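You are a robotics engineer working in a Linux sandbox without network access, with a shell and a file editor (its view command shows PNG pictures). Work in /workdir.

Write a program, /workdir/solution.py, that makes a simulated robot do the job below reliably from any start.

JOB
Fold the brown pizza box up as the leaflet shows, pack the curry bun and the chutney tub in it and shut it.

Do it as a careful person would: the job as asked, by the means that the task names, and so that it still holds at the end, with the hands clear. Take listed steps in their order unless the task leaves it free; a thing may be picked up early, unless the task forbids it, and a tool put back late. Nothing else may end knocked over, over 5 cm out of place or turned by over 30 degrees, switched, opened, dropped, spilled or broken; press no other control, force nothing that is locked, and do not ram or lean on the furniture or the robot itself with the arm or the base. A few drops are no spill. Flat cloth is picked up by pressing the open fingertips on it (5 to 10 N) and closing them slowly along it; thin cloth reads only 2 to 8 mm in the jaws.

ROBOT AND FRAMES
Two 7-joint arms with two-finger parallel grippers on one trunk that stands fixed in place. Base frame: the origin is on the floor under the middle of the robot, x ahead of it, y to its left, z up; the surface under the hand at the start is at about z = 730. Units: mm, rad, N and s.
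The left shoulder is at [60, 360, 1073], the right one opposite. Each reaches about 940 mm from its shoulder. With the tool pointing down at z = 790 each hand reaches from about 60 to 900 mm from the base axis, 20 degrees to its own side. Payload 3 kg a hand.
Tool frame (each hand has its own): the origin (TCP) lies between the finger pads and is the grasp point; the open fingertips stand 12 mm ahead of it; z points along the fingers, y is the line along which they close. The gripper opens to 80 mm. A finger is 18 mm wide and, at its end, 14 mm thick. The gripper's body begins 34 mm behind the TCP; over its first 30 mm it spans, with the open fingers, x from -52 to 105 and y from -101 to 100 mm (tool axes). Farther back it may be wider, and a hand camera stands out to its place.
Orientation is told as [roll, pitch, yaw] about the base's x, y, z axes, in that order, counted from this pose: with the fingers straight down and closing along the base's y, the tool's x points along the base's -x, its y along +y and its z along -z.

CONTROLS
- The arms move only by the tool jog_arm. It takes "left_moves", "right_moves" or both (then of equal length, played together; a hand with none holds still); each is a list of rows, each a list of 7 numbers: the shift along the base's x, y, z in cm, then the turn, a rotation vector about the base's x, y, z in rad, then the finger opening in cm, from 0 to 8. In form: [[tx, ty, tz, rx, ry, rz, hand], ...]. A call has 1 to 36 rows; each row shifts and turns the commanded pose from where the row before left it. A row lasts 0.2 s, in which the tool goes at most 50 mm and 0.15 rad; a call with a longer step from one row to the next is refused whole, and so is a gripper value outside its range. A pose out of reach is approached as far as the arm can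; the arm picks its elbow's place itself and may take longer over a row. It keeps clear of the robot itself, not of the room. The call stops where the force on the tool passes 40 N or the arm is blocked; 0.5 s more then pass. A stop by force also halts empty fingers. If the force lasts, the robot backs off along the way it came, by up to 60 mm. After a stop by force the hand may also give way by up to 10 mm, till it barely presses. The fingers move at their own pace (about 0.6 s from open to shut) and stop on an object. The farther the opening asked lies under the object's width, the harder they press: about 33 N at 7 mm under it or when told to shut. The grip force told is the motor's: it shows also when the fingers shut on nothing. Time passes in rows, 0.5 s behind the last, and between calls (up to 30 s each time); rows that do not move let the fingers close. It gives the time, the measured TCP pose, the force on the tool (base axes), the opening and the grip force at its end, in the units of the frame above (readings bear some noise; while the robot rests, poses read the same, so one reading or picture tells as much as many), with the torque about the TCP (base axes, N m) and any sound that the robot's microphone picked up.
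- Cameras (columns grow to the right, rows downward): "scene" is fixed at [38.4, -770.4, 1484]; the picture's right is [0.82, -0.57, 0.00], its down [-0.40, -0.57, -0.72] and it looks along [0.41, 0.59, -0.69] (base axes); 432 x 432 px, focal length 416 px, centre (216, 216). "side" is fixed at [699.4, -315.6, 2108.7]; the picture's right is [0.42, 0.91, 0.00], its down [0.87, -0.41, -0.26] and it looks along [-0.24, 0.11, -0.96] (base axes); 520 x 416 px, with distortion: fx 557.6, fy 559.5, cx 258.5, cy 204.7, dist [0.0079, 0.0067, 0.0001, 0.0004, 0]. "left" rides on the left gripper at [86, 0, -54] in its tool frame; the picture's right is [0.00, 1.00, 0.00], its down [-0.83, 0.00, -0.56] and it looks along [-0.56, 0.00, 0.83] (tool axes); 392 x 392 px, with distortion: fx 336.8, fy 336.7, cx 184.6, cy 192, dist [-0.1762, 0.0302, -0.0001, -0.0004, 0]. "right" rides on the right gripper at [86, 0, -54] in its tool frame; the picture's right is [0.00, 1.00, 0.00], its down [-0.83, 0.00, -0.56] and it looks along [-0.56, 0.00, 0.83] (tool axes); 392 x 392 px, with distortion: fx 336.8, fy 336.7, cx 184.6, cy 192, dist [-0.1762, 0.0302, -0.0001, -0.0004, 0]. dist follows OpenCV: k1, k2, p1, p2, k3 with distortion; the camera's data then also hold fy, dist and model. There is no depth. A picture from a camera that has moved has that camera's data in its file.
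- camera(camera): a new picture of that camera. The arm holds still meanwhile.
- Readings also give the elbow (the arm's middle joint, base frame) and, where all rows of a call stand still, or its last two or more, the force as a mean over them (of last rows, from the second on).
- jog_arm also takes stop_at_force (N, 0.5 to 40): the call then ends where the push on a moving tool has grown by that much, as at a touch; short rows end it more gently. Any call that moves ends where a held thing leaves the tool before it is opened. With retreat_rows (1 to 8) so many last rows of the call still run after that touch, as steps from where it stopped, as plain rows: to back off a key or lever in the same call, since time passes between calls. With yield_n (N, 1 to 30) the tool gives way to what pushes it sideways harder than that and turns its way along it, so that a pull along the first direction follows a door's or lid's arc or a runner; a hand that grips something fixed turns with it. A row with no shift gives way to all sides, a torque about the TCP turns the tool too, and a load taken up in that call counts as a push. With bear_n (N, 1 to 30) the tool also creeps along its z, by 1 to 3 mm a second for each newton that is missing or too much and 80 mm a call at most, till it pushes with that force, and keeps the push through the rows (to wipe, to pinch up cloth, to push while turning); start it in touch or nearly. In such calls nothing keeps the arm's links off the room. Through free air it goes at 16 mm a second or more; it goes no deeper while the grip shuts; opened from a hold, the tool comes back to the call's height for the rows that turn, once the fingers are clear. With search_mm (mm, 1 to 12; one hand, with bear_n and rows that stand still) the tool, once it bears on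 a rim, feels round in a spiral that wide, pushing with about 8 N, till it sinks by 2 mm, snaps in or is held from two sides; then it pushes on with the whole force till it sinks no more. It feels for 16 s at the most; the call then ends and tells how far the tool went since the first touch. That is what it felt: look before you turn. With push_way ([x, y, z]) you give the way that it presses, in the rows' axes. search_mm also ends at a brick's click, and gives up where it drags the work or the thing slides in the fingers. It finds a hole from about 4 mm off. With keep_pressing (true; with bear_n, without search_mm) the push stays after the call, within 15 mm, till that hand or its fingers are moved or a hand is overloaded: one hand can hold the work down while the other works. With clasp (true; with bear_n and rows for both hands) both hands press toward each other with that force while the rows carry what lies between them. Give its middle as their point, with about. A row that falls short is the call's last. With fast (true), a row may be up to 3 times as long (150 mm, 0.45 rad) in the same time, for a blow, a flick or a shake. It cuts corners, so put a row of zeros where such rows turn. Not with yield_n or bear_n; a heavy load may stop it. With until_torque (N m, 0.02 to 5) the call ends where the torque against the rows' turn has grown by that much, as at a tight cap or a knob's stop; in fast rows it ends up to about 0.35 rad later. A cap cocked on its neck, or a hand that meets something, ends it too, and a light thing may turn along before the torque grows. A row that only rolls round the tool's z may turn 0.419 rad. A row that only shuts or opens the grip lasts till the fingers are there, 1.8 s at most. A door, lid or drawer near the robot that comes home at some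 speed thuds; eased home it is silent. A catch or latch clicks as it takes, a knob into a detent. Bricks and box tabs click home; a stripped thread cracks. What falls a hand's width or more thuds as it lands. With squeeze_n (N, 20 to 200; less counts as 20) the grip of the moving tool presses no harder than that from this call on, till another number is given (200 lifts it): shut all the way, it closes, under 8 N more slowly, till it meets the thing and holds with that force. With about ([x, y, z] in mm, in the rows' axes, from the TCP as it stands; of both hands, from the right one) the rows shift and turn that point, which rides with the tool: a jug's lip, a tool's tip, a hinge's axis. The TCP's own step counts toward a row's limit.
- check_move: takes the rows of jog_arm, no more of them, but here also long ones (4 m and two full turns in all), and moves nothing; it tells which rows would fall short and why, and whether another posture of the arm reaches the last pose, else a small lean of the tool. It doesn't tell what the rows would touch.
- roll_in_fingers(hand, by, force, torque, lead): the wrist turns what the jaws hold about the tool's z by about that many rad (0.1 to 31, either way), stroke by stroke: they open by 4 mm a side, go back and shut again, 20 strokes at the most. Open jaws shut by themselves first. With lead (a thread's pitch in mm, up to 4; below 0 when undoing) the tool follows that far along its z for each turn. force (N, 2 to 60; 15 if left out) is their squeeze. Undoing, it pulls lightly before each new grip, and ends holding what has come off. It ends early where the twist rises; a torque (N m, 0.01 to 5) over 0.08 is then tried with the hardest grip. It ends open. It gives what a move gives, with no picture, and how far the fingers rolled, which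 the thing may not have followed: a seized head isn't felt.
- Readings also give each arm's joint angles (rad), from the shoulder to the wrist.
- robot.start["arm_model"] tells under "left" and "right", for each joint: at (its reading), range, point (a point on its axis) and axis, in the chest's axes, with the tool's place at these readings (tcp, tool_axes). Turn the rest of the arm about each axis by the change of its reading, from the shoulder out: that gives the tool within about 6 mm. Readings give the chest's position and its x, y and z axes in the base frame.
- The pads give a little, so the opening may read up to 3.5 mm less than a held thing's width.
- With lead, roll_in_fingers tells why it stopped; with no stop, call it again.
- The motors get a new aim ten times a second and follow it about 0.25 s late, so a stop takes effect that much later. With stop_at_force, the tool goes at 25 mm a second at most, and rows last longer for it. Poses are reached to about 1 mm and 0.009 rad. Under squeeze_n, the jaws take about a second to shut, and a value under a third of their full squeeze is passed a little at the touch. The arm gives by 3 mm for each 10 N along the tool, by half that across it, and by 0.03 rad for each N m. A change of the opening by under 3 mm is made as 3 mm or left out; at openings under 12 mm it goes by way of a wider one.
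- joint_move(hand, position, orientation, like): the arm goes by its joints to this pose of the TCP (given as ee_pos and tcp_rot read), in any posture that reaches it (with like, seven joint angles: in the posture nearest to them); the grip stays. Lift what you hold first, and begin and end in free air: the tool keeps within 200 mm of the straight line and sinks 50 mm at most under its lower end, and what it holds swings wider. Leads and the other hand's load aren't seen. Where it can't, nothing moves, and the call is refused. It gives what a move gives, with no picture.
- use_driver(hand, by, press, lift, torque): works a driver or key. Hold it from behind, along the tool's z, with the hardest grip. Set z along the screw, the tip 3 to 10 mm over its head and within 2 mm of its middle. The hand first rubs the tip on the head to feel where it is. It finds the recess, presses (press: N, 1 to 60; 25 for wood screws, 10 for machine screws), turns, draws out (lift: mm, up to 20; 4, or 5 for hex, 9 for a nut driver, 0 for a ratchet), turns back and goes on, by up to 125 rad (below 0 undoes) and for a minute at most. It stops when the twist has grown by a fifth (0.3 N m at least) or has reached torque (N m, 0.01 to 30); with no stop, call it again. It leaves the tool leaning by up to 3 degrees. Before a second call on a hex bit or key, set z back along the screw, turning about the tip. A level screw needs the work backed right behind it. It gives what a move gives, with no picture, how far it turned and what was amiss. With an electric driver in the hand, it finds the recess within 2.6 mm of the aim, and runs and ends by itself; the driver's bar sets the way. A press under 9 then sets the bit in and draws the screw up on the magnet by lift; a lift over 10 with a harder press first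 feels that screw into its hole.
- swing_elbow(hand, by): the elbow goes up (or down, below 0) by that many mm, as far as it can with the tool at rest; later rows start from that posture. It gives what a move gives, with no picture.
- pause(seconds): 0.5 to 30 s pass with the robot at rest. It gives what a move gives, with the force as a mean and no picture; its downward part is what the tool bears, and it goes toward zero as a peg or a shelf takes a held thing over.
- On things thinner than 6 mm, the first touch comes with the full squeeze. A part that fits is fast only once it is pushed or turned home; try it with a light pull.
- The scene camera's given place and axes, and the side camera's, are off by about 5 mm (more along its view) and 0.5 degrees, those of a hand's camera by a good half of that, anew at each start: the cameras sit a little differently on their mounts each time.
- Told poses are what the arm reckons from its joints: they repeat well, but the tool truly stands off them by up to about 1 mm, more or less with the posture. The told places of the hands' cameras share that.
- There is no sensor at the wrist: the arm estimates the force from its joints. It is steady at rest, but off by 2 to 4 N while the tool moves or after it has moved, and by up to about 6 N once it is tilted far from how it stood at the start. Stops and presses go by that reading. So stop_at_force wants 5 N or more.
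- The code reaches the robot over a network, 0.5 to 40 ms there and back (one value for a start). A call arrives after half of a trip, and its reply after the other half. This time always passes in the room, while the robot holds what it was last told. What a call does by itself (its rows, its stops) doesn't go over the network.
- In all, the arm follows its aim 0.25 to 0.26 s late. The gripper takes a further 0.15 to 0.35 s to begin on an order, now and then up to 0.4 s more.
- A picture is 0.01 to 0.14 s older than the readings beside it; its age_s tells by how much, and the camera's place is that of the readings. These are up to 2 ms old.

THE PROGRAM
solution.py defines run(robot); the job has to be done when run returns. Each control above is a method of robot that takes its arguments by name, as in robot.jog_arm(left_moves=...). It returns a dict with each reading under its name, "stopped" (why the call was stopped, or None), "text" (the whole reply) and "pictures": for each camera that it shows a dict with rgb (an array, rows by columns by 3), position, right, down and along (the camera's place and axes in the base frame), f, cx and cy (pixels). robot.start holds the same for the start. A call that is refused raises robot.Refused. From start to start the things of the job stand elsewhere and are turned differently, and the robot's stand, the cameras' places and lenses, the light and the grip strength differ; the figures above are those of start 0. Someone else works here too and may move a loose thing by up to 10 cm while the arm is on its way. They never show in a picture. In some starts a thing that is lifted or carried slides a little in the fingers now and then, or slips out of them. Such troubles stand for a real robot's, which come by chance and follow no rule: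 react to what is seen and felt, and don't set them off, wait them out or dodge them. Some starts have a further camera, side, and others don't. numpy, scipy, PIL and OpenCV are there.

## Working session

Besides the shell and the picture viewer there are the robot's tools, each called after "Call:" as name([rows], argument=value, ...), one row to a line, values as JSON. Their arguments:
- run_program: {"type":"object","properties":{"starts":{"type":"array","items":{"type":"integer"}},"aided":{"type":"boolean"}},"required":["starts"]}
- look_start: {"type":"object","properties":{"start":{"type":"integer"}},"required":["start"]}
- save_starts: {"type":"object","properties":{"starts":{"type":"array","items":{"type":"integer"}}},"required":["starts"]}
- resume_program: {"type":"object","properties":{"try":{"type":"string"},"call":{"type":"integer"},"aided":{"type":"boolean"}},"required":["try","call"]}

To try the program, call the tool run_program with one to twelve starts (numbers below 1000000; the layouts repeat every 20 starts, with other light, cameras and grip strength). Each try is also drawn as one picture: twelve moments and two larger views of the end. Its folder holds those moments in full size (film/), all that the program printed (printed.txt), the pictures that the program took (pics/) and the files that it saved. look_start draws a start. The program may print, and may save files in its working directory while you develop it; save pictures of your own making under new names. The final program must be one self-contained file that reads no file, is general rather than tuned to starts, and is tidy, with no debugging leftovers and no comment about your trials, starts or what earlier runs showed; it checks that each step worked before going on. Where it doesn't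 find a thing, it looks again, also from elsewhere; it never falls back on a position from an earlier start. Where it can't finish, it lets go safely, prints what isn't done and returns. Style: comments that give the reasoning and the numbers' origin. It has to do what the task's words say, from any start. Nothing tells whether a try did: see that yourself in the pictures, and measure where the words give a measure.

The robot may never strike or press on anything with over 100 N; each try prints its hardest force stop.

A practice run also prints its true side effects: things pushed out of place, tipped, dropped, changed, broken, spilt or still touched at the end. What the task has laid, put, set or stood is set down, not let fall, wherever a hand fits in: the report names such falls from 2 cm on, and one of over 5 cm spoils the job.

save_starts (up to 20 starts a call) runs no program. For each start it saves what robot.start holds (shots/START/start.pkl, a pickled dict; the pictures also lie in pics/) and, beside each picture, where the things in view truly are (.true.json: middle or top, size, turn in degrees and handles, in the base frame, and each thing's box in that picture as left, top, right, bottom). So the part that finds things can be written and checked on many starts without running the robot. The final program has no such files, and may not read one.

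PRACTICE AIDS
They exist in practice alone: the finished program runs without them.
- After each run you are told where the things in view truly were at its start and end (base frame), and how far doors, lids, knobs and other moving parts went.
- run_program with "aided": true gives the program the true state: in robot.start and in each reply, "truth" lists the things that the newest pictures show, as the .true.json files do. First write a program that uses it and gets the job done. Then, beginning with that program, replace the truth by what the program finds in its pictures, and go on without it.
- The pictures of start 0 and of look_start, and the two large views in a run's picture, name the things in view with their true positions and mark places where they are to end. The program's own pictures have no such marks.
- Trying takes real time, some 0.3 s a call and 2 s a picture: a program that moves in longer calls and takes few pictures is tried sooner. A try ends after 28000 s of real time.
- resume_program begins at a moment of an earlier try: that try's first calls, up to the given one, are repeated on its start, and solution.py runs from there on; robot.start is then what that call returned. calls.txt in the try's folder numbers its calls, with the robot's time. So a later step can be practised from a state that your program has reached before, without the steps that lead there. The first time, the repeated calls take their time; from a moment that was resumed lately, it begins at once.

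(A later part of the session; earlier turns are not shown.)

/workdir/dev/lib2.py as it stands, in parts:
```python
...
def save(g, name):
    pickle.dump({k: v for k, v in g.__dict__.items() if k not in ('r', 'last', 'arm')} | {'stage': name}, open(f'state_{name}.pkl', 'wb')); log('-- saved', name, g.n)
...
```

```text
truly, parts that move: brown pizza box back wall turns from 90 (shut) to 0 (open) degrees: -0 at the start, -0.2 to 90.8 on the way, 87.9 at the end; brown pizza box lid turns from 90 (shut) to 0 (open) degrees: -0 at the start, -3.5 to 92 on the way, 92 at the end; brown pizza box right back ear turns from 90 (shut) to 0 (open) degrees: 0 at the start, 0 to 159.8 on the way, 91 at the end; brown pizza box right lid wing turns from 90 (shut) to 0 (open) degrees: 0 at the start, 0 to 166.6 on the way, 99.9 at the end; brown pizza box left back ear turns from 90 (shut) to 0 (open) degrees: 0 at the start, 0 to 164.3 on the way, 91.4 at the end; brown pizza box left lid wing turns from 90 (shut) to 0 (open) degrees: 0 at the start, 0 to 158.5 on the way, 94.9 at the end; brown pizza box lid flap turns from 90 (shut) to 0 (open) degrees: 0 at the start, 0 to 136.4 on the way, 87.7 at the end; brown pizza box right side turns from 90 (shut) to 0 (open) degrees: 0 at the start, 0 to 118 on the way, 89 at the end
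The box is folded, packed and shut.

start 127: the program ran to its end; ended at 873 s after 455 calls; force stops 0; side effects: none; picture: runs/116_start127/film.png
truly, at the start (base frame, mm): brown pizza box middle [524.0, -155.0, 731.0], turned 179.0 degrees; curry bun middle [511.0, 248.0, 757.0], turned 77.0 degrees; brown pizza box inside top [524.0, -157.0, 733.0], turned 179.0 degrees; chutney tub middle [618.0, 224.0, 756.0], turned 77.0 degrees; serving board middle [550.0, 239.0, 736.0], turned 77.0 degrees; brown pizza box back wall middle [522.0, -268.0, 731.0], turned to -0.0 degrees (shut 90.0, open 0.0); pizza box leaflet middle [757.0, -209.0, 863.0], turned -93.0 degrees; brown pizza box left back ear middle [630.0, -269.0, 731.0], turned to 0.0 degrees (shut 90.0, open 0.0); brown pizza box lid middle [521.0, -376.0, 731.0], turned to 0.0 degrees (shut 90.0, open 0.0); brown pizza box left lid wing middle [619.0, -381.0, 731.0], turned to 0.0 degrees (shut 90.0, open 0.0); brown pizza box right back ear middle [414.0, -266.0, 731.0], turned to 0.0 degrees (shut 90.0, open 0.0); brown pizza box right lid wing middle [422.0, -378.0, 731.0], turned to 0.0 degrees (shut 90.0, open 0.0); brown pizza box left side middle [632.0, -157.0, 731.0], turned to 0.0 degrees (shut 90.0, open 0.0); brown pizza box lid flap middle [519.0, -480.0, 731.0], turned to 0.0 degrees (shut 90.0, open 0.0); brown pizza box right side middle [416.0, -154.0, 731.0], turned to 0.0 degrees (shut 90.0, open 0.0); teal t-shirt middle [522.0, 590.0, 752.0], its own corners (two of the hem, then the upper outer ends) [[471.0, 567.0, 733.0], [526.0, 596.0, 732.0], [554.0, 528.0, 731.0], [478.0, 705.0, 731.0]], the middle of its top edge [567.0, 625.0, 732.0], 22%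 lying open
truly, at the end (base frame, mm): brown pizza box middle [444.0, -77.0, 731.0], turned -179.0 degrees; curry bun middle [421.0, -85.0, 748.0], turned 1.0 degrees; brown pizza box inside top [444.0, -79.0, 733.0], turned -179.0 degrees; chutney tub middle [486.0, -81.0, 747.0], turned 79.0 degrees; brown pizza box wall top middle [442.0, 11.0, 775.0], turned to 78.8 degrees (shut 90.0, open 0.0); brown pizza box front wall middle [442.0, 15.0, 753.0], turned to 89.4 degrees (shut 90.0, open 0.0); brown pizza box lid flap middle [442.0, 4.0, 759.0], turned to 88.4 degrees (shut 90.0, open 0.0); brown pizza box inner wall middle [442.0, 8.0, 755.0], turned to 100.0 degrees (shut 90.0, open 0.0); brown pizza box back wall middle [446.0, -169.0, 753.0], turned to 88.3 degrees (shut 90.0, open 0.0); brown pizza box right front ear middle [382.0, 10.0, 753.0], turned to 89.5 degrees (shut 90.0, open 0.0); brown pizza box left front ear middle [502.0, 12.0, 753.0], turned to 89.5 degrees (shut 90.0, open 0.0); brown pizza box right back ear middle [383.0, -166.0, 753.0], turned to 91.6 degrees (shut 90.0, open 0.0); brown pizza box left back ear middle [508.0, -163.0, 753.0], turned to 91.6 degrees (shut 90.0, open 0.0); brown pizza box lid middle [444.0, -83.0, 775.0], turned to 91.3 degrees (shut 90.0, open 0.0); brown pizza box right lid wing middle [364.0, -82.0, 759.0], turned to 96.2 degrees (shut 90.0, open 0.0); brown pizza box left lid wing middle [524.0, -79.0, 759.0], turned to 97.0 degrees (shut 90.0, open 0.0)
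truly, parts that move: brown pizza box back wall turns from 90 (shut) to 0 (open) degrees: -0 at the start, -0.3 to 90.8 on the way, 88.3 at the end; brown pizza box left back ear turns from 90 (shut) to 0 (open) degrees: 0 at the start, 0 to 163.3 on the way, 91.6 at the end; brown pizza box lid turns from 90 (shut) to 0 (open) degrees: 0 at the start, -1.4 to 91.3 on the way, 91.3 at the end; brown pizza box left lid wing turns from 90 (shut) to 0 (open) degrees: 0 at the start, 0 to 161.9 on the way, 97 at the end; brown pizza box right back ear turns from 90 (shut) to 0 (open) degrees: 0 at the start, 0 to 162.4 on the way, 91.6 at the end; brown pizza box right lid wing turns from 90 (shut) to 0 (open) degrees: 0 at the start, 0 to 160.6 on the way, 96.2 at the end; brown pizza box left side turns from 90 (shut) to 0 (open) degrees: 0 at the start, 0 to 116.4 on the way, 88.9 at the end; brown pizza box lid flap turns from 90 (shut) to 0 (open) degrees: 0 at the start, 0 to 139.7 on the way, 88.4 at the end
The box is folded, packed and shut.

start 128: the program ran to its end; ended at 802 s after 412 calls; force stops 0; side effects: none; picture: runs/116_start128/film.png
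truly, at the start (base frame, mm): brown pizza box middle [419.0, -157.0, 731.0], turned 172.0 degrees; curry bun middle [442.0, 110.0, 757.0], turned 104.0 degrees; brown pizza box inside top [419.0, -158.0, 733.0], turned 172.0 degrees; chutney tub middle [549.0, 136.0, 756.0], turned 104.0 degrees; serving board middle [481.0, 119.0, 736.0], turned 104.0 degrees; brown pizza box left back ear middle [510.0, -283.0, 731.0], turned to 0.0 degrees (shut 90.0, open 0.0); brown pizza box left lid wing middle [485.0, -392.0, 731.0], turned to 0.0 degrees (shut 90.0, open 0.0); brown pizza box inner wall middle [442.0, 4.0, 731.0], turned to 0.0 degrees (shut 90.0, open 0.0); brown pizza box wall top middle [439.0, -20.0, 731.0], turned to 0.0 degrees (shut 90.0, open 0.0); brown pizza box back wall middle [403.0, -269.0, 731.0], turned to 0.0 degrees (shut 90.0, open 0.0); brown pizza box left side middle [526.0, -172.0, 731.0], turned to -0.0 degrees (shut 90.0, open 0.0); pizza box leaflet middle [738.0, -152.0, 863.0], turned -84.0 degrees; brown pizza box lid middle [388.0, -376.0, 731.0], turned to 0.0 degrees (shut 90.0, open 0.0); brown pizza box left front ear middle [542.0, -58.0, 732.0], turned to -0.0 degrees (shut 90.0, open 0.0); brown pizza box front wall middle [435.0, -44.0, 731.0], turned to -0.0 degrees (shut 90.0, open 0.0); brown pizza box lid flap middle [373.0, -478.0, 731.0], turned to 0.0 degrees (shut 90.0, open 0.0)
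truly, at the end (base frame, mm): brown pizza box middle [417.0, -106.0, 731.0], turned -179.0 degrees; curry bun middle [394.0, -113.0, 748.0], turned 1.0 degrees; brown pizza box inside top [417.0, -108.0, 733.0], turned -179.0 degrees; chutney tub middle [457.0, -112.0, 747.0], turned 104.0 degrees; brown pizza box wall top middle [415.0, -18.0, 775.0], turned to 80.5 degrees (shut 90.0, open 0.0); brown pizza box front wall middle [415.0, -14.0, 753.0], turned to 89.4 degrees (shut 90.0, open 0.0); brown pizza box lid flap middle [415.0, -26.0, 758.0], turned to 87.9 degrees (shut 90.0, open 0.0); brown pizza box inner wall middle [415.0, -21.0, 754.0], turned to 98.4 degrees (shut 90.0, open 0.0); brown pizza box back wall middle [418.0, -198.0, 753.0], turned to 88.1 degrees (shut 90.0, open 0.0); brown pizza box left front ear middle [475.0, -17.0, 753.0], turned to 89.5 degrees (shut 90.0, open 0.0); brown pizza box right front ear middle [355.0, -19.0, 753.0], turned to 89.5 degrees (shut 90.0, open 0.0); brown pizza box right back ear middle [355.0, -194.0, 753.0], turned to 93.3 degrees (shut 90.0, open 0.0); brown pizza box left back ear middle [481.0, -192.0, 753.0], turned to 93.3 degrees (shut 90.0, open 0.0); brown pizza box lid middle [417.0, -113.0, 775.0], turned to 91.8 degrees (shut 90.0, open 0.0); serving board middle [481.0, 120.0, 736.0], turned 103.0 degrees; brown pizza box right lid wing middle [336.0, -111.0, 758.0], turned to 96.3 degrees (shut 90.0, open 0.0)
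truly, parts that move: brown pizza box left back ear turns from 90 (shut) to 0 (open) degrees: 0 at the start, 0 to 163.8 on the way, 93.3 at the end; brown pizza box left lid wing turns from 90 (shut) to 0 (open) degrees: 0 at the start, 0 to 158.3 on the way, 94.8 at the end; brown pizza box inner wall turns from 90 (shut) to 0 (open) degrees: 0 at the start, 0 to 108.9 on the way, 98.4 at the end; brown pizza box wall top turns from 90 (shut) to 0 (open) degrees: 0 at the start, 0 to 97.8 on the way, 80.5 at the end; brown pizza box back wall turns from 90 (shut) to 0 (open) degrees: 0 at the start, -0.3 to 90.8 on the way, 88.1 at the end; brown pizza box left side turns from 90 (shut) to 0 (open) degrees: -0 at the start, -0 to 116.9 on the way, 89 at the end; brown pizza box lid turns from 90 (shut) to 0 (open) degrees: 0 at the start, -2.5 to 91.8 on the way, 91.8 at the end; brown pizza box left front ear turns from 90 (shut) to 0 (open) degrees: -0 at the start, -0 to 127.8 on the way, 89.5 at the end
The box is folded, packed and shut.

start 129: the program ran to its end; ended at 964 s after 520 calls; force stops 0; side effects: none; picture: runs/116_start129/film.png
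truly, at the start (base frame, mm): brown pizza box middle [463.0, -157.0, 731.0], turned 177.0 degrees; curry bun middle [524.0, 164.0, 757.0], turned -74.0 degrees; brown pizza box inside top [463.0, -159.0, 733.0], turned 177.0 degrees; chutney tub middle [418.0, 133.0, 756.0], turned -74.0 degrees; serving board middle [485.0, 153.0, 736.0], turned -74.0 degrees; brown pizza box back wall middle [457.0, -270.0, 731.0], turned to -0.0 degrees (shut 90.0, open 0.0); brown pizza box inner wall middle [472.0, 6.0, 731.0], turned to 0.0 degrees (shut 90.0, open 0.0); brown pizza box left back ear middle [565.0, -275.0, 731.0], turned to 0.0 degrees (shut 90.0, open 0.0); brown pizza box right back ear middle [350.0, -264.0, 731.0], turned to 0.0 degrees (shut 90.0, open 0.0); brown pizza box wall top middle [470.0, -19.0, 731.0], turned to 0.0 degrees (shut 90.0, open 0.0); brown pizza box lid middle [452.0, -378.0, 731.0], turned to 0.0 degrees (shut 90.0, open 0.0); brown pizza box left side middle [571.0, -163.0, 731.0], turned to 0.0 degrees (shut 90.0, open 0.0); brown pizza box right side middle [355.0, -151.0, 731.0], turned to 0.0 degrees (shut 90.0, open 0.0); brown pizza box front wall middle [469.0, -44.0, 731.0], turned to -0.0 degrees (shut 90.0, open 0.0); pizza box leaflet middle [732.0, -245.0, 863.0], turned -98.0 degrees; brown pizza box left lid wing middle [550.0, -386.0, 731.0], turned to 0.0 degrees (shut 90.0, open 0.0)
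truly, at the end (base frame, mm): brown pizza box middle [443.0, -67.0, 731.0], turned -179.0 degrees; curry bun middle [420.0, -73.0, 748.0], turned -179.0 degrees; brown pizza box inside top [443.0, -69.0, 733.0], turned -179.0 degrees; chutney tub middle [489.0, -70.0, 747.0], turned -73.0 degrees; brown pizza box wall top middle [442.0, 22.0, 775.0], turned to 80.3 degrees (shut 90.0, open 0.0); brown pizza box front wall middle [442.0, 25.0, 753.0], turned to 89.4 degrees (shut 90.0, open 0.0); brown pizza box lid flap middle [442.0, 14.0, 758.0], turned to 87.7 degrees (shut 90.0, open 0.0); brown pizza box inner wall middle [442.0, 18.0, 754.0], turned to 98.6 degrees (shut 90.0, open 0.0); brown pizza box back wall middle [445.0, -159.0, 753.0], turned to 87.9 degrees (shut 90.0, open 0.0); brown pizza box left front ear middle [501.0, 22.0, 753.0], turned to 89.5 degrees (shut 90.0, open 0.0); brown pizza box right front ear middle [382.0, 20.0, 753.0], turned to 89.5 degrees (shut 90.0, open 0.0); serving board middle [485.0, 153.0, 736.0], turned -74.0 degrees; brown pizza box right back ear middle [382.0, -156.0, 753.0], turned to 90.4 degrees (shut 90.0, open 0.0); brown pizza box left back ear middle [507.0, -154.0, 753.0], turned to 90.4 degrees (shut 90.0, open 0.0); brown pizza box lid middle [443.0, -73.0, 775.0], turned to 91.9 degrees (shut 90.0, open 0.0); brown pizza box right lid wing middle [363.0, -72.0, 758.0], turned to 97.3 degrees (shut 90.0, open 0.0)
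truly, parts that move: brown pizza box back wall turns from 90 (shut) to 0 (open) degrees: -0 at the start, -0.4 to 90.8 on the way, 87.9 at the end; brown pizza box inner wall turns from 90 (shut) to 0 (open) degrees: 0 at the start, -1.2 to 109 on the way, 98.6 at the end; brown pizza box left back ear turns from 90 (shut) to 0 (open) degrees: 0 at the start, 0 to 163.4 on the way, 90.4 at the end; brown pizza box right back ear turns from 90 (shut) to 0 (open) degrees: 0 at the start, 0 to 165.1 on the way, 90.4 at the end; brown pizza box wall top turns from 90 (shut) to 0 (open) degrees: 0 at the start, -0.5 to 97.4 on the way, 80.3 at the end; brown pizza box lid turns from 90 (shut) to 0 (open) degrees: 0 at the start, -1.5 to 91.9 on the way, 91.9 at the end; brown pizza box left side turns from 90 (shut) to 0 (open) degrees: 0 at the start, 0 to 116.2 on the way, 89 at the end; brown pizza box right side turns from 90 (shut) to 0 (open) degrees: 0 at the start, 0 to 117.6 on the way, 89 at the end
Could not fold the flap: it springs back too far
The box is folded, packed and shut.

start 130: the program ran to its end; ended at 944 s after 504 calls; force stops 0; side effects: none; picture: runs/116_start130/film.png
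truly, at the start (base frame, mm): brown pizza box middle [353.0, -227.0, 731.0], turned -177.0 degrees; curry bun middle [443.0, 68.0, 757.0], turned -122.0 degrees; brown pizza box inside top [353.0, -229.0, 733.0], turned -177.0 degrees; chutney tub middle [349.0, 126.0, 756.0], turned -122.0 degrees; serving board middle [409.0, 89.0, 736.0], turned -122.0 degrees; brown pizza box left lid wing middle [464.0, -445.0, 731.0], turned to 0.0 degrees (shut 90.0, open 0.0); brown pizza box left back ear middle [467.0, -333.0, 731.0], turned to 0.0 degrees (shut 90.0, open 0.0); pizza box leaflet middle [675.0, -271.0, 863.0], turned -92.0 degrees; brown pizza box lid middle [365.0, -448.0, 731.0], turned to 0.0 degrees (shut 90.0, open 0.0); brown pizza box lid flap middle [371.0, -551.0, 731.0], turned to 0.0 degrees (shut 90.0, open 0.0); brown pizza box back wall middle [359.0, -340.0, 731.0], turned to -0.0 degrees (shut 90.0, open 0.0); brown pizza box left front ear middle [454.0, -106.0, 731.0], turned to -0.0 degrees (shut 90.0, open 0.0); brown pizza box inner wall middle [344.0, -65.0, 731.0], turned to 0.0 degrees (shut 90.0, open 0.0); brown pizza box wall top middle [345.0, -89.0, 731.0], turned to 0.0 degrees (shut 90.0, open 0.0); brown pizza box left side middle [461.0, -221.0, 731.0], turned to 0.0 degrees (shut 90.0, open 0.0); brown pizza box right lid wing middle [267.0, -456.0, 731.0], turned to 0.0 degrees (shut 90.0, open 0.0)
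truly, at the end (base frame, mm): brown pizza box middle [383.0, -133.0, 731.0], turned -180.0 degrees; curry bun middle [362.0, -138.0, 748.0], turned -179.0 degrees; brown pizza box inside top [383.0, -135.0, 733.0], turned -180.0 degrees; chutney tub middle [424.0, -139.0, 747.0], turned -122.0 degrees; brown pizza box wall top middle [382.0, -44.0, 775.0], turned to 80.5 degrees (shut 90.0, open 0.0); brown pizza box front wall middle [382.0, -41.0, 753.0], turned to 89.4 degrees (shut 90.0, open 0.0); brown pizza box inner wall middle [382.0, -48.0, 754.0], turned to 98.4 degrees (shut 90.0, open 0.0); brown pizza box lid flap middle [382.0, -53.0, 757.0], turned to 87.1 degrees (shut 90.0, open 0.0); brown pizza box back wall middle [383.0, -226.0, 753.0], turned to 87.6 degrees (shut 90.0, open 0.0); brown pizza box left front ear middle [442.0, -44.0, 753.0], turned to 89.5 degrees (shut 90.0, open 0.0); brown pizza box right front ear middle [322.0, -45.0, 753.0], turned to 89.5 degrees (shut 90.0, open 0.0); serving board middle [409.0, 89.0, 736.0], turned -122.0 degrees; brown pizza box right back ear middle [320.0, -222.0, 753.0], turned to 89.7 degrees (shut 90.0, open 0.0); brown pizza box left back ear middle [445.0, -221.0, 753.0], turned to 89.8 degrees (shut 90.0, open 0.0); brown pizza box lid middle [383.0, -140.0, 774.0], turned to 92.6 degrees (shut 90.0, open 0.0); brown pizza box right lid wing middle [303.0, -137.0, 758.0], turned to 98.0 degrees (shut 90.0, open 0.0)
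truly, parts that move: brown pizza box left lid wing turns from 90 (shut) to 0 (open) degrees: 0 at the start, 0 to 158.5 on the way, 94.8 at the end; brown pizza box left back ear turns from 90 (shut) to 0 (open) degrees: 0 at the start, 0 to 164.6 on the way, 89.8 at the end; brown pizza box lid turns from 90 (shut) to 0 (open) degrees: 0 at the start, -3.4 to 92.6 on the way, 92.6 at the end; brown pizza box lid flap turns from 90 (shut) to 0 (open) degrees: 0 at the start, 0 to 141.3 on the way, 87.1 at the end; brown pizza box back wall turns from 90 (shut) to 0 (open) degrees: -0 at the start, -0.5 to 90.8 on the way, 87.6 at the end; brown pizza box left front ear turns from 90 (shut) to 0 (open) degrees: -0 at the start, -0 to 130.5 on the way, 89.5 at the end; brown pizza box inner wall turns from 90 (shut) to 0 (open) degrees: 0 at the start, -1.4 to 108.4 on the way, 98.4 at the end; brown pizza box wall top turns from 90 (shut) to 0 (open) degrees: 0 at the start, 0 to 97.7 on the way, 80.5 at the end
Could not fold the front wall up: its edge does not come off the table
The box is folded, packed and shut.

start 131: the program ran to its end; ended at 845 s after 446 calls; force stops 0; side effects: none; picture: runs/116_start131/film.png
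truly, at the start (base frame, mm): brown pizza box middle [431.0, -168.0, 731.0], turned -168.0 degrees; curry bun middle [510.0, 194.0, 757.0], turned -77.0 degrees; brown pizza box inside top [431.0, -170.0, 733.0], turned -168.0 degrees; chutney tub middle [403.0, 170.0, 756.0], turned -77.0 degrees; brown pizza box back wall middle [455.0, -279.0, 731.0], turned to -0.0 degrees (shut 90.0, open 0.0); pizza box leaflet middle [684.0, -182.0, 863.0], turned -84.0 degrees; brown pizza box left back ear middle [560.0, -255.0, 731.0], turned to 0.0 degrees (shut 90.0, open 0.0); brown pizza box left side middle [537.0, -145.0, 731.0], turned to 0.0 degrees (shut 90.0, open 0.0); brown pizza box right back ear middle [349.0, -301.0, 731.0], turned to 0.0 degrees (shut 90.0, open 0.0); brown pizza box lid middle [477.0, -384.0, 731.0], turned to 0.0 degrees (shut 90.0, open 0.0); brown pizza box right side middle [325.0, -191.0, 731.0], turned to 0.0 degrees (shut 90.0, open 0.0); brown pizza box left lid wing middle [574.0, -366.0, 731.0], turned to 0.0 degrees (shut 90.0, open 0.0); brown pizza box front wall middle [407.0, -57.0, 731.0], turned to -0.0 degrees (shut 90.0, open 0.0); brown pizza box right lid wing middle [382.0, -408.0, 731.0], turned to 0.0 degrees (shut 90.0, open 0.0); serving board middle [471.0, 185.0, 736.0], turned -77.0 degrees; brown pizza box left front ear middle [512.0, -33.0, 731.0], turned to -0.0 degrees (shut 90.0, open 0.0)
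truly, at the end (base frame, mm): brown pizza box middle [413.0, -72.0, 731.0], turned -179.0 degrees; curry bun middle [391.0, -78.0, 748.0], turned -179.0 degrees; brown pizza box inside top [413.0, -73.0, 733.0], turned -179.0 degrees; chutney tub middle [456.0, -75.0, 747.0], turned -76.0 degrees; brown pizza box wall top middle [412.0, 17.0, 775.0], turned to 78.2 degrees (shut 90.0, open 0.0); brown pizza box front wall middle [412.0, 20.0, 753.0], turned to 89.5 degrees (shut 90.0, open 0.0); brown pizza box inner wall middle [412.0, 13.0, 755.0], turned to 100.7 degrees (shut 90.0, open 0.0); brown pizza box lid flap middle [412.0, 9.0, 757.0], turned to 87.0 degrees (shut 90.0, open 0.0); brown pizza box back wall middle [415.0, -164.0, 753.0], turned to 87.5 degrees (shut 90.0, open 0.0); brown pizza box left front ear middle [472.0, 18.0, 753.0], turned to 89.5 degrees (shut 90.0, open 0.0); brown pizza box right front ear middle [352.0, 16.0, 753.0], turned to 89.5 degrees (shut 90.0, open 0.0); brown pizza box right back ear middle [352.0, -161.0, 753.0], turned to 90.1 degrees (shut 90.0, open 0.0); brown pizza box left back ear middle [477.0, -159.0, 753.0], turned to 90.1 degrees (shut 90.0, open 0.0); brown pizza box lid middle [413.0, -78.0, 774.0], turned to 92.6 degrees (shut 90.0, open 0.0); serving board middle [471.0, 185.0, 736.0], turned -77.0 degrees; brown pizza box right lid wing middle [334.0, -77.0, 758.0], turned to 97.6 degrees (shut 90.0, open 0.0)
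truly, parts that move: brown pizza box back wall turns from 90 (shut) to 0 (open) degrees: -0 at the start, -0.3 to 90.8 on the way, 87.5 at the end; brown pizza box left back ear turns from 90 (shut) to 0 (open) degrees: 0 at the start, 0 to 163 on the way, 90.1 at the end; brown pizza box left side turns from 90 (shut) to 0 (open) degrees: 0 at the start, 0 to 117.1 on the way, 89 at the end; brown pizza box right back ear turns from 90 (shut) to 0 (open) degrees: 0 at the start, 0 to 164 on the way, 90.1 at the end; brown pizza box lid turns from 90 (shut) to 0 (open) degrees: 0 at the start, -2.2 to 92.6 on the way, 92.6 at the end; brown pizza box right side turns from 90 (shut) to 0 (open) degrees: 0 at the start, 0 to 119.5 on the way, 89.1 at the end; brown pizza box left lid wing turns from 90 (shut) to 0 (open) degrees: 0 at the start, 0 to 155.6 on the way, 93.1 at the end; brown pizza box front wall turns from 90 (shut) to 0 (open) degrees: -0 at the start, -0.1 to 97.7 on the way, 89.5 at the end
The box is folded, packed and shut.

start 132: the program ran to its end; ended at 871 s after 457 calls; force stops 0; side effects: none; picture: runs/116_start132/film.png
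truly, at the start (base frame, mm): brown pizza box middle [425.0, -134.0, 731.0], turned 177.0 degrees; curry bun middle [390.0, 137.0, 757.0], turned 112.0 degrees; brown pizza box inside top [425.0, -135.0, 733.0], turned 177.0 degrees; chutney tub middle [492.0, 179.0, 756.0], turned 112.0 degrees; pizza box leaflet middle [728.0, -242.0, 863.0], turned -90.0 degrees; brown pizza box left back ear middle [528.0, -251.0, 731.0], turned to 0.0 degrees (shut 90.0, open 0.0); serving board middle [427.0, 152.0, 736.0], turned 112.0 degrees; brown pizza box left lid wing middle [513.0, -362.0, 731.0], turned to 0.0 degrees (shut 90.0, open 0.0); brown pizza box left side middle [533.0, -139.0, 731.0], turned to 0.0 degrees (shut 90.0, open 0.0); brown pizza box back wall middle [420.0, -247.0, 731.0], turned to -0.0 degrees (shut 90.0, open 0.0); brown pizza box left front ear middle [539.0, -24.0, 731.0], turned to -0.0 degrees (shut 90.0, open 0.0); brown pizza box lid middle [415.0, -355.0, 731.0], turned to 0.0 degrees (shut 90.0, open 0.0); brown pizza box inner wall middle [433.0, 29.0, 731.0], turned to 0.0 degrees (shut 90.0, open 0.0); brown pizza box wall top middle [432.0, 4.0, 731.0], turned to 0.0 degrees (shut 90.0, open 0.0); brown pizza box front wall middle [431.0, -21.0, 731.0], turned to -0.0 degrees (shut 90.0, open 0.0); brown pizza box lid flap middle [410.0, -458.0, 731.0], turned to 0.0 degrees (shut 90.0, open 0.0)
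truly, at the end (base frame, mm): brown pizza box middle [443.0, -85.0, 731.0], turned -180.0 degrees; curry bun middle [420.0, -91.0, 748.0], turned 0.0 degrees; brown pizza box inside top [443.0, -86.0, 733.0], turned -180.0 degrees; chutney tub middle [482.0, -92.0, 747.0], turned 112.0 degrees; brown pizza box wall top middle [443.0, 4.0, 775.0], turned to 78.2 degrees (shut 90.0, open 0.0); brown pizza box front wall middle [443.0, 7.0, 753.0], turned to 89.5 degrees (shut 90.0, open 0.0); brown pizza box inner wall middle [443.0, 0.0, 755.0], turned to 100.6 degrees (shut 90.0, open 0.0); brown pizza box lid flap middle [443.0, -4.0, 757.0], turned to 88.0 degrees (shut 90.0, open 0.0); brown pizza box back wall middle [444.0, -177.0, 753.0], turned to 88.3 degrees (shut 90.0, open 0.0); brown pizza box left front ear middle [503.0, 4.0, 753.0], turned to 89.5 degrees (shut 90.0, open 0.0); brown pizza box right front ear middle [383.0, 4.0, 753.0], turned to 89.5 degrees (shut 90.0, open 0.0); brown pizza box left back ear middle [506.0, -171.0, 753.0], turned to 93.6 degrees (shut 90.0, open 0.0); brown pizza box right back ear middle [381.0, -172.0, 753.0], turned to 93.7 degrees (shut 90.0, open 0.0); serving board middle [427.0, 152.0, 736.0], turned 112.0 degrees; brown pizza box lid middle [443.0, -91.0, 774.0], turned to 91.8 degrees (shut 90.0, open 0.0); brown pizza box left lid wing middle [524.0, -88.0, 758.0], turned to 95.9 degrees (shut 90.0, open 0.0)
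truly, parts that move: brown pizza box left back ear turns from 90 (shut) to 0 (open) degrees: 0 at the start, 0 to 161.7 on the way, 93.6 at the end; brown pizza box left lid wing turns from 90 (shut) to 0 (open) degrees: 0 at the start, 0 to 160 on the way, 95.9 at the end; brown pizza box left side turns from 90 (shut) to 0 (open) degrees: 0 at the start, 0 to 117.2 on the way, 89 at the end; brown pizza box back wall turns from 90 (shut) to 0 (open) degrees: -0 at the start, -0.2 to 90.8 on the way, 88.3 at the end; brown pizza box left front ear turns from 90 (shut) to 0 (open) degrees: -0 at the start, -0 to 128.4 on the way, 89.5 at the end; brown pizza box lid turns from 90 (shut) to 0 (open) degrees: 0 at the start, -3.7 to 91.8 on the way, 91.8 at the end; brown pizza box inner wall turns from 90 (shut) to 0 (open) degrees: 0 at the start, -1.6 to 109.1 on the way, 100.6 at the end; brown pizza box wall top turns from 90 (shut) to 0 (open) degrees: 0 at the start, 0 to 97.7 on the way, 78.2 at the end
The box is folded, packed and shut.

start 133: the program ran to its end; ended at 907 s after 491 calls; force stops 1, the hardest at 40 N; side effects: none; picture: runs/116_start133/film.png
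truly, at the start (base frame, mm): brown pizza box middle [510.0, -41.0, 731.0], turned 143.0 degrees; curry bun middle [637.0, 252.0, 757.0], turned -70.0 degrees; brown pizza box inside top [509.0, -42.0, 733.0], turned 143.0 degrees; chutney tub middle [533.0, 215.0, 756.0], turned -70.0 degrees; pizza box leaflet middle [807.0, -156.0, 863.0], turned -87.0 degrees; serving board middle [599.0, 238.0, 736.0], turned -70.0 degrees; brown pizza box left side middle [596.0, -106.0, 731.0], turned to 0.0 degrees (shut 90.0, open 0.0); brown pizza box left back ear middle [527.0, -196.0, 731.0], turned to 0.0 degrees (shut 90.0, open 0.0); brown pizza box right front ear middle [494.0, 116.0, 731.0], turned to 0.0 degrees (shut 90.0, open 0.0); brown pizza box left front ear middle [666.0, -15.0, 731.0], turned to -0.0 degrees (shut 90.0, open 0.0); brown pizza box inner wall middle [609.0, 88.0, 731.0], turned to 0.0 degrees (shut 90.0, open 0.0); brown pizza box wall top middle [594.0, 69.0, 731.0], turned to -0.0 degrees (shut 90.0, open 0.0); brown pizza box back wall middle [441.0, -131.0, 731.0], turned to -0.0 degrees (shut 90.0, open 0.0); brown pizza box left lid wing middle [452.0, -279.0, 731.0], turned to 0.0 degrees (shut 90.0, open 0.0); brown pizza box front wall middle [579.0, 49.0, 731.0], turned to -0.0 degrees (shut 90.0, open 0.0); teal t-shirt middle [571.0, 640.0, 752.0], its own corners (two of the hem, then the upper outer ends) [[521.0, 617.0, 733.0], [575.0, 646.0, 732.0], [604.0, 578.0, 731.0], [528.0, 755.0, 731.0]], the middle of its top edge [617.0, 675.0, 732.0], 22% lying open
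truly, at the end (base frame, mm): brown pizza box middle [439.0, -74.0, 731.0], turned -178.0 degrees; curry bun middle [413.0, -81.0, 748.0], turned -177.0 degrees; brown pizza box inside top [439.0, -75.0, 733.0], turned -178.0 degrees; chutney tub middle [480.0, -76.0, 747.0], turned -68.0 degrees; brown pizza box wall top middle [436.0, 15.0, 775.0], turned to 80.2 degrees (shut 90.0, open 0.0); brown pizza box front wall middle [435.0, 18.0, 753.0], turned to 89.4 degrees (shut 90.0, open 0.0); brown pizza box inner wall middle [436.0, 11.0, 754.0], turned to 98.7 degrees (shut 90.0, open 0.0); brown pizza box lid flap middle [436.0, 7.0, 756.0], turned to 87.3 degrees (shut 90.0, open 0.0); brown pizza box back wall middle [442.0, -166.0, 753.0], turned to 87.9 degrees (shut 90.0, open 0.0); brown pizza box right front ear middle [376.0, 12.0, 753.0], turned to 89.5 degrees (shut 90.0, open 0.0); brown pizza box left front ear middle [495.0, 17.0, 753.0], turned to 89.5 degrees (shut 90.0, open 0.0); brown pizza box right back ear middle [380.0, -164.0, 753.0], turned to 90.8 degrees (shut 90.0, open 0.0); brown pizza box left back ear middle [505.0, -159.0, 753.0], turned to 91.0 degrees (shut 90.0, open 0.0); brown pizza box lid middle [439.0, -80.0, 774.0], turned to 92.4 degrees (shut 90.0, open 0.0); brown pizza box right lid wing middle [359.0, -80.0, 757.0], turned to 96.9 degrees (shut 90.0, open 0.0); brown pizza box left lid wing middle [520.0, -74.0, 757.0], turned to 94.9 degrees (shut 90.0, open 0.0)
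truly, parts that move: brown pizza box left side turns from 90 (shut) to 0 (open) degrees: 0 at the start, 0 to 117.4 on the way, 89.1 at the end; brown pizza box left back ear turns from 90 (shut) to 0 (open) degrees: 0 at the start, 0 to 165.6 on the way, 91 at the end; brown pizza box right front ear turns from 90 (shut) to 0 (open) degrees: 0 at the start, 0 to 125.7 on the way, 89.5 at the end; brown pizza box left front ear turns from 90 (shut) to 0 (open) degrees: -0 at the start, -0 to 117.7 on the way, 89.5 at the end; brown pizza box inner wall turns from 90 (shut) to 0 (open) degrees: 0 at the start, -1.2 to 109.5 on the way, 98.7 at the end; brown pizza box wall top turns from 90 (shut) to 0 (open) degrees: -0 at the start, -0 to 97.3 on the way, 80.2 at the end; brown pizza box back wall turns from 90 (shut) to 0 (open) degrees: -0 at the start, -0.2 to 90.8 on the way, 87.9 at the end; brown pizza box left lid wing turns from 90 (shut) to 0 (open) degrees: 0 at the start, 0 to 158.6 on the way, 94.9 at the end
Could not fold the near side up: stopped in row 1 (left hand): the force on the tool passed its limit at 40 N (the readings are from after the stop); the commanded pose is now the measured one
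The box is folded, packed and shut.

start 134: the program ran to its end; ended at 834 s after 432 calls; force stops 0; side effects: none; picture: runs/116_start134/film.png
truly, at the start (base frame, mm): brown pizza box middle [469.0, -190.0, 732.0], turned -165.0 degrees; curry bun middle [456.0, 122.0, 757.0], turned 44.0 degrees; brown pizza box inside top [469.0, -191.0, 733.0], turned -165.0 degrees; chutney tub middle [532.0, 42.0, 757.0], turned 44.0 degrees; brown pizza box right back ear middle [394.0, -327.0, 732.0], turned to 0.0 degrees (shut 90.0, open 0.0); brown pizza box back wall middle [499.0, -299.0, 732.0], turned to 0.0 degrees (shut 90.0, open 0.0); brown pizza box right side middle [364.0, -218.0, 732.0], turned to -0.0 degrees (shut 90.0, open 0.0); brown pizza box right lid wing middle [433.0, -432.0, 732.0], turned to 0.0 degrees (shut 90.0, open 0.0); brown pizza box lid middle [527.0, -403.0, 732.0], turned to 0.0 degrees (shut 90.0, open 0.0); brown pizza box left back ear middle [602.0, -270.0, 731.0], turned to 0.0 degrees (shut 90.0, open 0.0); brown pizza box left side middle [573.0, -161.0, 732.0], turned to 0.0 degrees (shut 90.0, open 0.0); serving board middle [484.0, 93.0, 736.0], turned 44.0 degrees; brown pizza box right front ear middle [334.0, -107.0, 732.0], turned to -0.0 degrees (shut 90.0, open 0.0); brown pizza box front wall middle [439.0, -80.0, 732.0], turned to -0.0 degrees (shut 90.0, open 0.0); brown pizza box left lid wing middle [623.0, -380.0, 731.0], turned to 0.0 degrees (shut 90.0, open 0.0); brown pizza box wall top middle [432.0, -56.0, 732.0], turned to -0.0 degrees (shut 90.0, open 0.0)
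truly, at the end (base frame, mm): brown pizza box middle [384.0, -122.0, 731.0], turned -178.0 degrees; curry bun middle [360.0, -130.0, 748.0], turned 2.0 degrees; brown pizza box inside top [384.0, -123.0, 733.0], turned -178.0 degrees; chutney tub middle [428.0, -124.0, 747.0], turned 48.0 degrees; brown pizza box wall top middle [381.0, -33.0, 775.0], turned to 80.4 degrees (shut 90.0, open 0.0); brown pizza box front wall middle [381.0, -30.0, 753.0], turned to 89.4 degrees (shut 90.0, open 0.0); brown pizza box lid flap middle [381.0, -41.0, 757.0], turned to 87.6 degrees (shut 90.0, open 0.0); brown pizza box inner wall middle [381.0, -37.0, 754.0], turned to 98.5 degrees (shut 90.0, open 0.0); brown pizza box back wall middle [387.0, -214.0, 753.0], turned to 87.9 degrees (shut 90.0, open 0.0); brown pizza box right front ear middle [321.0, -35.0, 753.0], turned to 89.5 degrees (shut 90.0, open 0.0); brown pizza box left front ear middle [441.0, -31.0, 753.0], turned to 89.5 degrees (shut 90.0, open 0.0); brown pizza box right back ear middle [324.0, -211.0, 753.0], turned to 91.3 degrees (shut 90.0, open 0.0); brown pizza box left back ear middle [449.0, -207.0, 753.0], turned to 91.4 degrees (shut 90.0, open 0.0); brown pizza box lid middle [384.0, -128.0, 775.0], turned to 92.0 degrees (shut 90.0, open 0.0); serving board middle [489.0, 94.0, 736.0], turned 46.0 degrees; brown pizza box right lid wing middle [304.0, -128.0, 758.0], turned to 96.2 degrees (shut 90.0, open 0.0)
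truly, parts that move: brown pizza box right back ear turns from 90 (shut) to 0 (open) degrees: 0 at the start, 0 to 164.6 on the way, 91.3 at the end; brown pizza box back wall turns from 90 (shut) to 0 (open) degrees: 0 at the start, -0.2 to 90.8 on the way, 87.9 at the end; brown pizza box right side turns from 90 (shut) to 0 (open) degrees: -0 at the start, -0 to 119.5 on the way, 89 at the end; brown pizza box right lid wing turns from 90 (shut) to 0 (open) degrees: 0 at the start, 0 to 160.6 on the way, 96.2 at the end; brown pizza box lid turns from 90 (shut) to 0 (open) degrees: 0 at the start, -1.4 to 92 on the way, 92 at the end; brown pizza box left back ear turns from 90 (shut) to 0 (open) degrees: 0 at the start, 0 to 163.2 on the way, 91.4 at the end; brown pizza box left side turns from 90 (shut) to 0 (open) degrees: 0 at the start, 0 to 115.3 on the way, 89 at the end; brown pizza box right front ear turns from 90 (shut) to 0 (open) degrees: -0 at the start, -0 to 123.7 on the way, 89.5 at the end
The box is folded, packed and shut.

start 135: the program ran to its end; ended at 923 s after 485 calls; force stops 0; side effects: none; picture: runs/116_start135/film.png
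truly, at the start (base frame, mm): brown pizza box middle [417.0, -201.0, 731.0], turned -174.0 degrees; curry bun middle [332.0, 136.0, 757.0], turned 100.0 degrees; brown pizza box inside top [417.0, -202.0, 733.0], turned -174.0 degrees; chutney tub middle [441.0, 156.0, 756.0], turned 100.0 degrees; pizza box leaflet middle [673.0, -322.0, 863.0], turned -95.0 degrees; brown pizza box left back ear middle [536.0, -301.0, 731.0], turned to 0.0 degrees (shut 90.0, open 0.0); brown pizza box left side middle [525.0, -189.0, 731.0], turned to 0.0 degrees (shut 90.0, open 0.0); brown pizza box back wall middle [429.0, -313.0, 731.0], turned to -0.0 degrees (shut 90.0, open 0.0); serving board middle [372.0, 143.0, 736.0], turned 100.0 degrees; brown pizza box left lid wing middle [539.0, -413.0, 731.0], turned to 0.0 degrees (shut 90.0, open 0.0); brown pizza box lid middle [440.0, -421.0, 731.0], turned to 0.0 degrees (shut 90.0, open 0.0); brown pizza box right back ear middle [322.0, -324.0, 731.0], turned to 0.0 degrees (shut 90.0, open 0.0); brown pizza box left front ear middle [512.0, -75.0, 731.0], turned to -0.0 degrees (shut 90.0, open 0.0); teal t-shirt middle [472.0, 490.0, 752.0], its own corners (two of the hem, then the upper outer ends) [[421.0, 467.0, 733.0], [476.0, 496.0, 732.0], [504.0, 428.0, 731.0], [428.0, 605.0, 731.0]], the middle of its top edge [517.0, 525.0, 732.0], 22% lying open; brown pizza box right side middle [310.0, -212.0, 731.0], turned to 0.0 degrees (shut 90.0, open 0.0); brown pizza box front wall middle [405.0, -88.0, 731.0], turned to -0.0 degrees (shut 90.0, open 0.0)
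truly, at the end (base frame, mm): brown pizza box middle [412.0, -81.0, 731.0], turned 180.0 degrees; curry bun middle [387.0, -87.0, 748.0], turned 0.0 degrees; brown pizza box inside top [412.0, -82.0, 733.0], turned 180.0 degrees; chutney tub middle [452.0, -88.0, 747.0], turned 101.0 degrees; brown pizza box wall top middle [413.0, 8.0, 775.0], turned to 78.9 degrees (shut 90.0, open 0.0); brown pizza box front wall middle [413.0, 11.0, 753.0], turned to 89.4 degrees (shut 90.0, open 0.0); brown pizza box lid flap middle [413.0, 0.0, 758.0], turned to 87.6 degrees (shut 90.0, open 0.0); brown pizza box inner wall middle [413.0, 4.0, 755.0], turned to 100.0 degrees (shut 90.0, open 0.0); brown pizza box back wall middle [412.0, -173.0, 753.0], turned to 87.7 degrees (shut 90.0, open 0.0); brown pizza box right front ear middle [353.0, 8.0, 753.0], turned to 89.5 degrees (shut 90.0, open 0.0); brown pizza box left front ear middle [472.0, 8.0, 753.0], turned to 89.5 degrees (shut 90.0, open 0.0); serving board middle [372.0, 143.0, 736.0], turned 100.0 degrees; brown pizza box left back ear middle [475.0, -169.0, 753.0], turned to 90.3 degrees (shut 90.0, open 0.0); brown pizza box right back ear middle [350.0, -168.0, 753.0], turned to 90.4 degrees (shut 90.0, open 0.0); brown pizza box lid middle [412.0, -87.0, 775.0], turned to 92.1 degrees (shut 90.0, open 0.0); brown pizza box left lid wing middle [492.0, -84.0, 758.0], turned to 97.4 degrees (shut 90.0, open 0.0)
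truly, parts that move: brown pizza box left back ear turns from 90 (shut) to 0 (open) degrees: 0 at the start, 0 to 160.8 on the way, 90.3 at the end; brown pizza box left side turns from 90 (shut) to 0 (open) degrees: 0 at the start, 0 to 119.8 on the way, 89 at the end; brown pizza box back wall turns from 90 (shut) to 0 (open) degrees: -0 at the start, -0.3 to 90.8 on the way, 87.7 at the end; brown pizza box left lid wing turns from 90 (shut) to 0 (open) degrees: 0 at the start, 0 to 162.7 on the way, 97.4 at the end; brown pizza box lid turns from 90 (shut) to 0 (open) degrees: 0 at the start, -3.1 to 92.1 on the way, 92.1 at the end; brown pizza box right back ear turns from 90 (shut) to 0 (open) degrees: 0 at the start, 0 to 166.1 on the way, 90.4 at the end; brown pizza box left front ear turns from 90 (shut) to 0 (open) degrees: -0 at the start, -0 to 126.5 on the way, 89.5 at the end; brown pizza box right side turns from 90 (shut) to 0 (open) degrees: 0 at the start, 0 to 113.7 on the way, 89 at the end
The box is folded, packed and shut.
```

```bash
cd /workdir && cmp solution.py tmp/final_v4.py && echo same && wc -l solution.py && ls runs | grep '^116' && ls runs/116_start124 | head -20
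```

```text
same
1470 solution.py
116_start124
116_start125
116_start126
116_start127
116_start128
116_start129
116_start130
116_start131
116_start132
116_start133
116_start134
116_start135
calls.txt
film
film.png
pics
printed.txt
solution.py
```

```bash
cd /workdir && ls runs/116_start124/film && for s in $(seq 124 135); do cmp runs/116_start$s/solution.py solution.py && echo "$s same"; tail -n 3 runs/116_start$s/printed.txt; done; python3 -c "
from PIL import Image
im=Image.open('runs/116_start124/film.png'); print(im.size)"
```

```text
00_0s.png
01_23s.png
02_57s.png
03_96s.png
04_151s.png
05_191s.png
06_268s.png
07_333s.png
08_459s.png
09_596s.png
10_818s.png
11_861s.png
124 same
The box is folded, packed and shut.
125 same
The box is folded, packed and shut.
126 same
The box is folded, packed and shut.
127 same
The box is folded, packed and shut.
128 same
The box is folded, packed and shut.
129 same
Could not fold the flap: it springs back too far
The box is folded, packed and shut.
130 same
Could not fold the front wall up: its edge does not come off the table
The box is folded, packed and shut.
131 same
The box is folded, packed and shut.
132 same
The box is folded, packed and shut.
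133 same
Could not fold the near side up: stopped in row 1 (left hand): the force on the tool passed its limit at 40 N (the readings are from after the stop); the commanded pose is now the measured one
The box is folded, packed and shut.
134 same
The box is folded, packed and shut.
135 same
The box is folded, packed and shut.
(1280, 1000)
```

View /workdir/runs/116_start124/film.png

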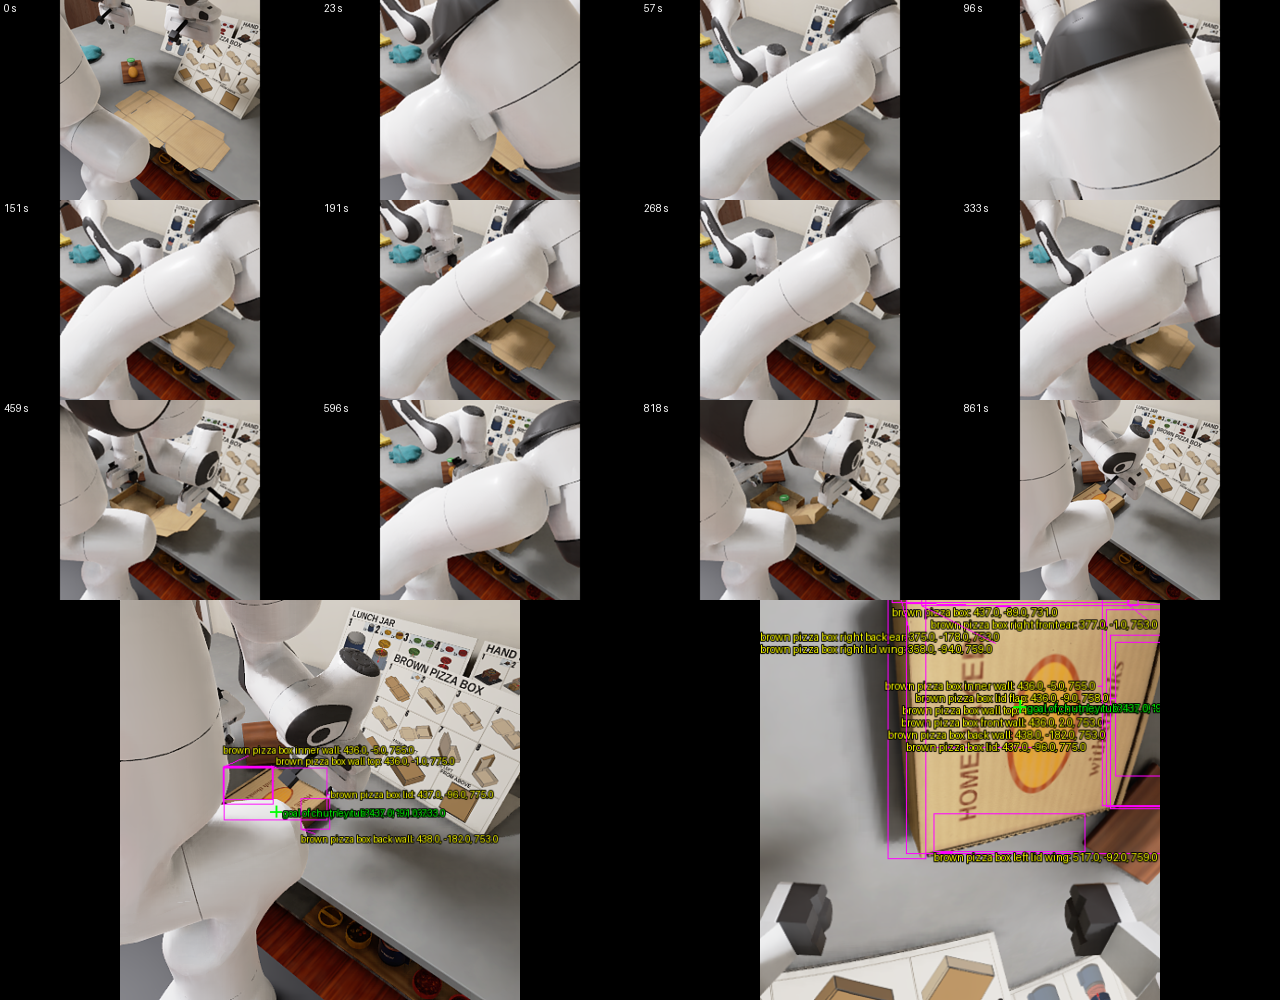

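```bash
cd /workdir && python3 -c "
from PIL import Image, ImageDraw
for name, rng in (('a',range(124,130)),('b',range(130,136))):
    M=Image.new('RGB',(1600,1200))
    for i,s in enumerate(rng):
        im=Image.open(f'runs/116_start{s}/film.png').convert('RGB')
        x,y=(i%2)*800,(i//2)*400
        M.paste(im.crop((120,600,520,1000)),(x,y)); M.paste(im.crop((760,600,1160,1000)),(x+400,y))
        d=ImageDraw.Draw(M); d.rectangle((x,y,x+34,y+16),fill='black'); d.text((x+4,y+2),str(s),fill='white')
    M.save(f'tmp/end116_{name}.png')
"; for s in 124 125 133; do ls runs/116_start$s/pics | tail -n 6; done
```

```text
474_right.json
474_right.png
491_left.json
491_left.png
492_right.json
492_right.png
488_right.json
488_right.png
505_left.json
505_left.png
506_right.json
506_right.png
524_right.json
524_right.png
541_left.json
541_left.png
542_right.json
542_right.png
```

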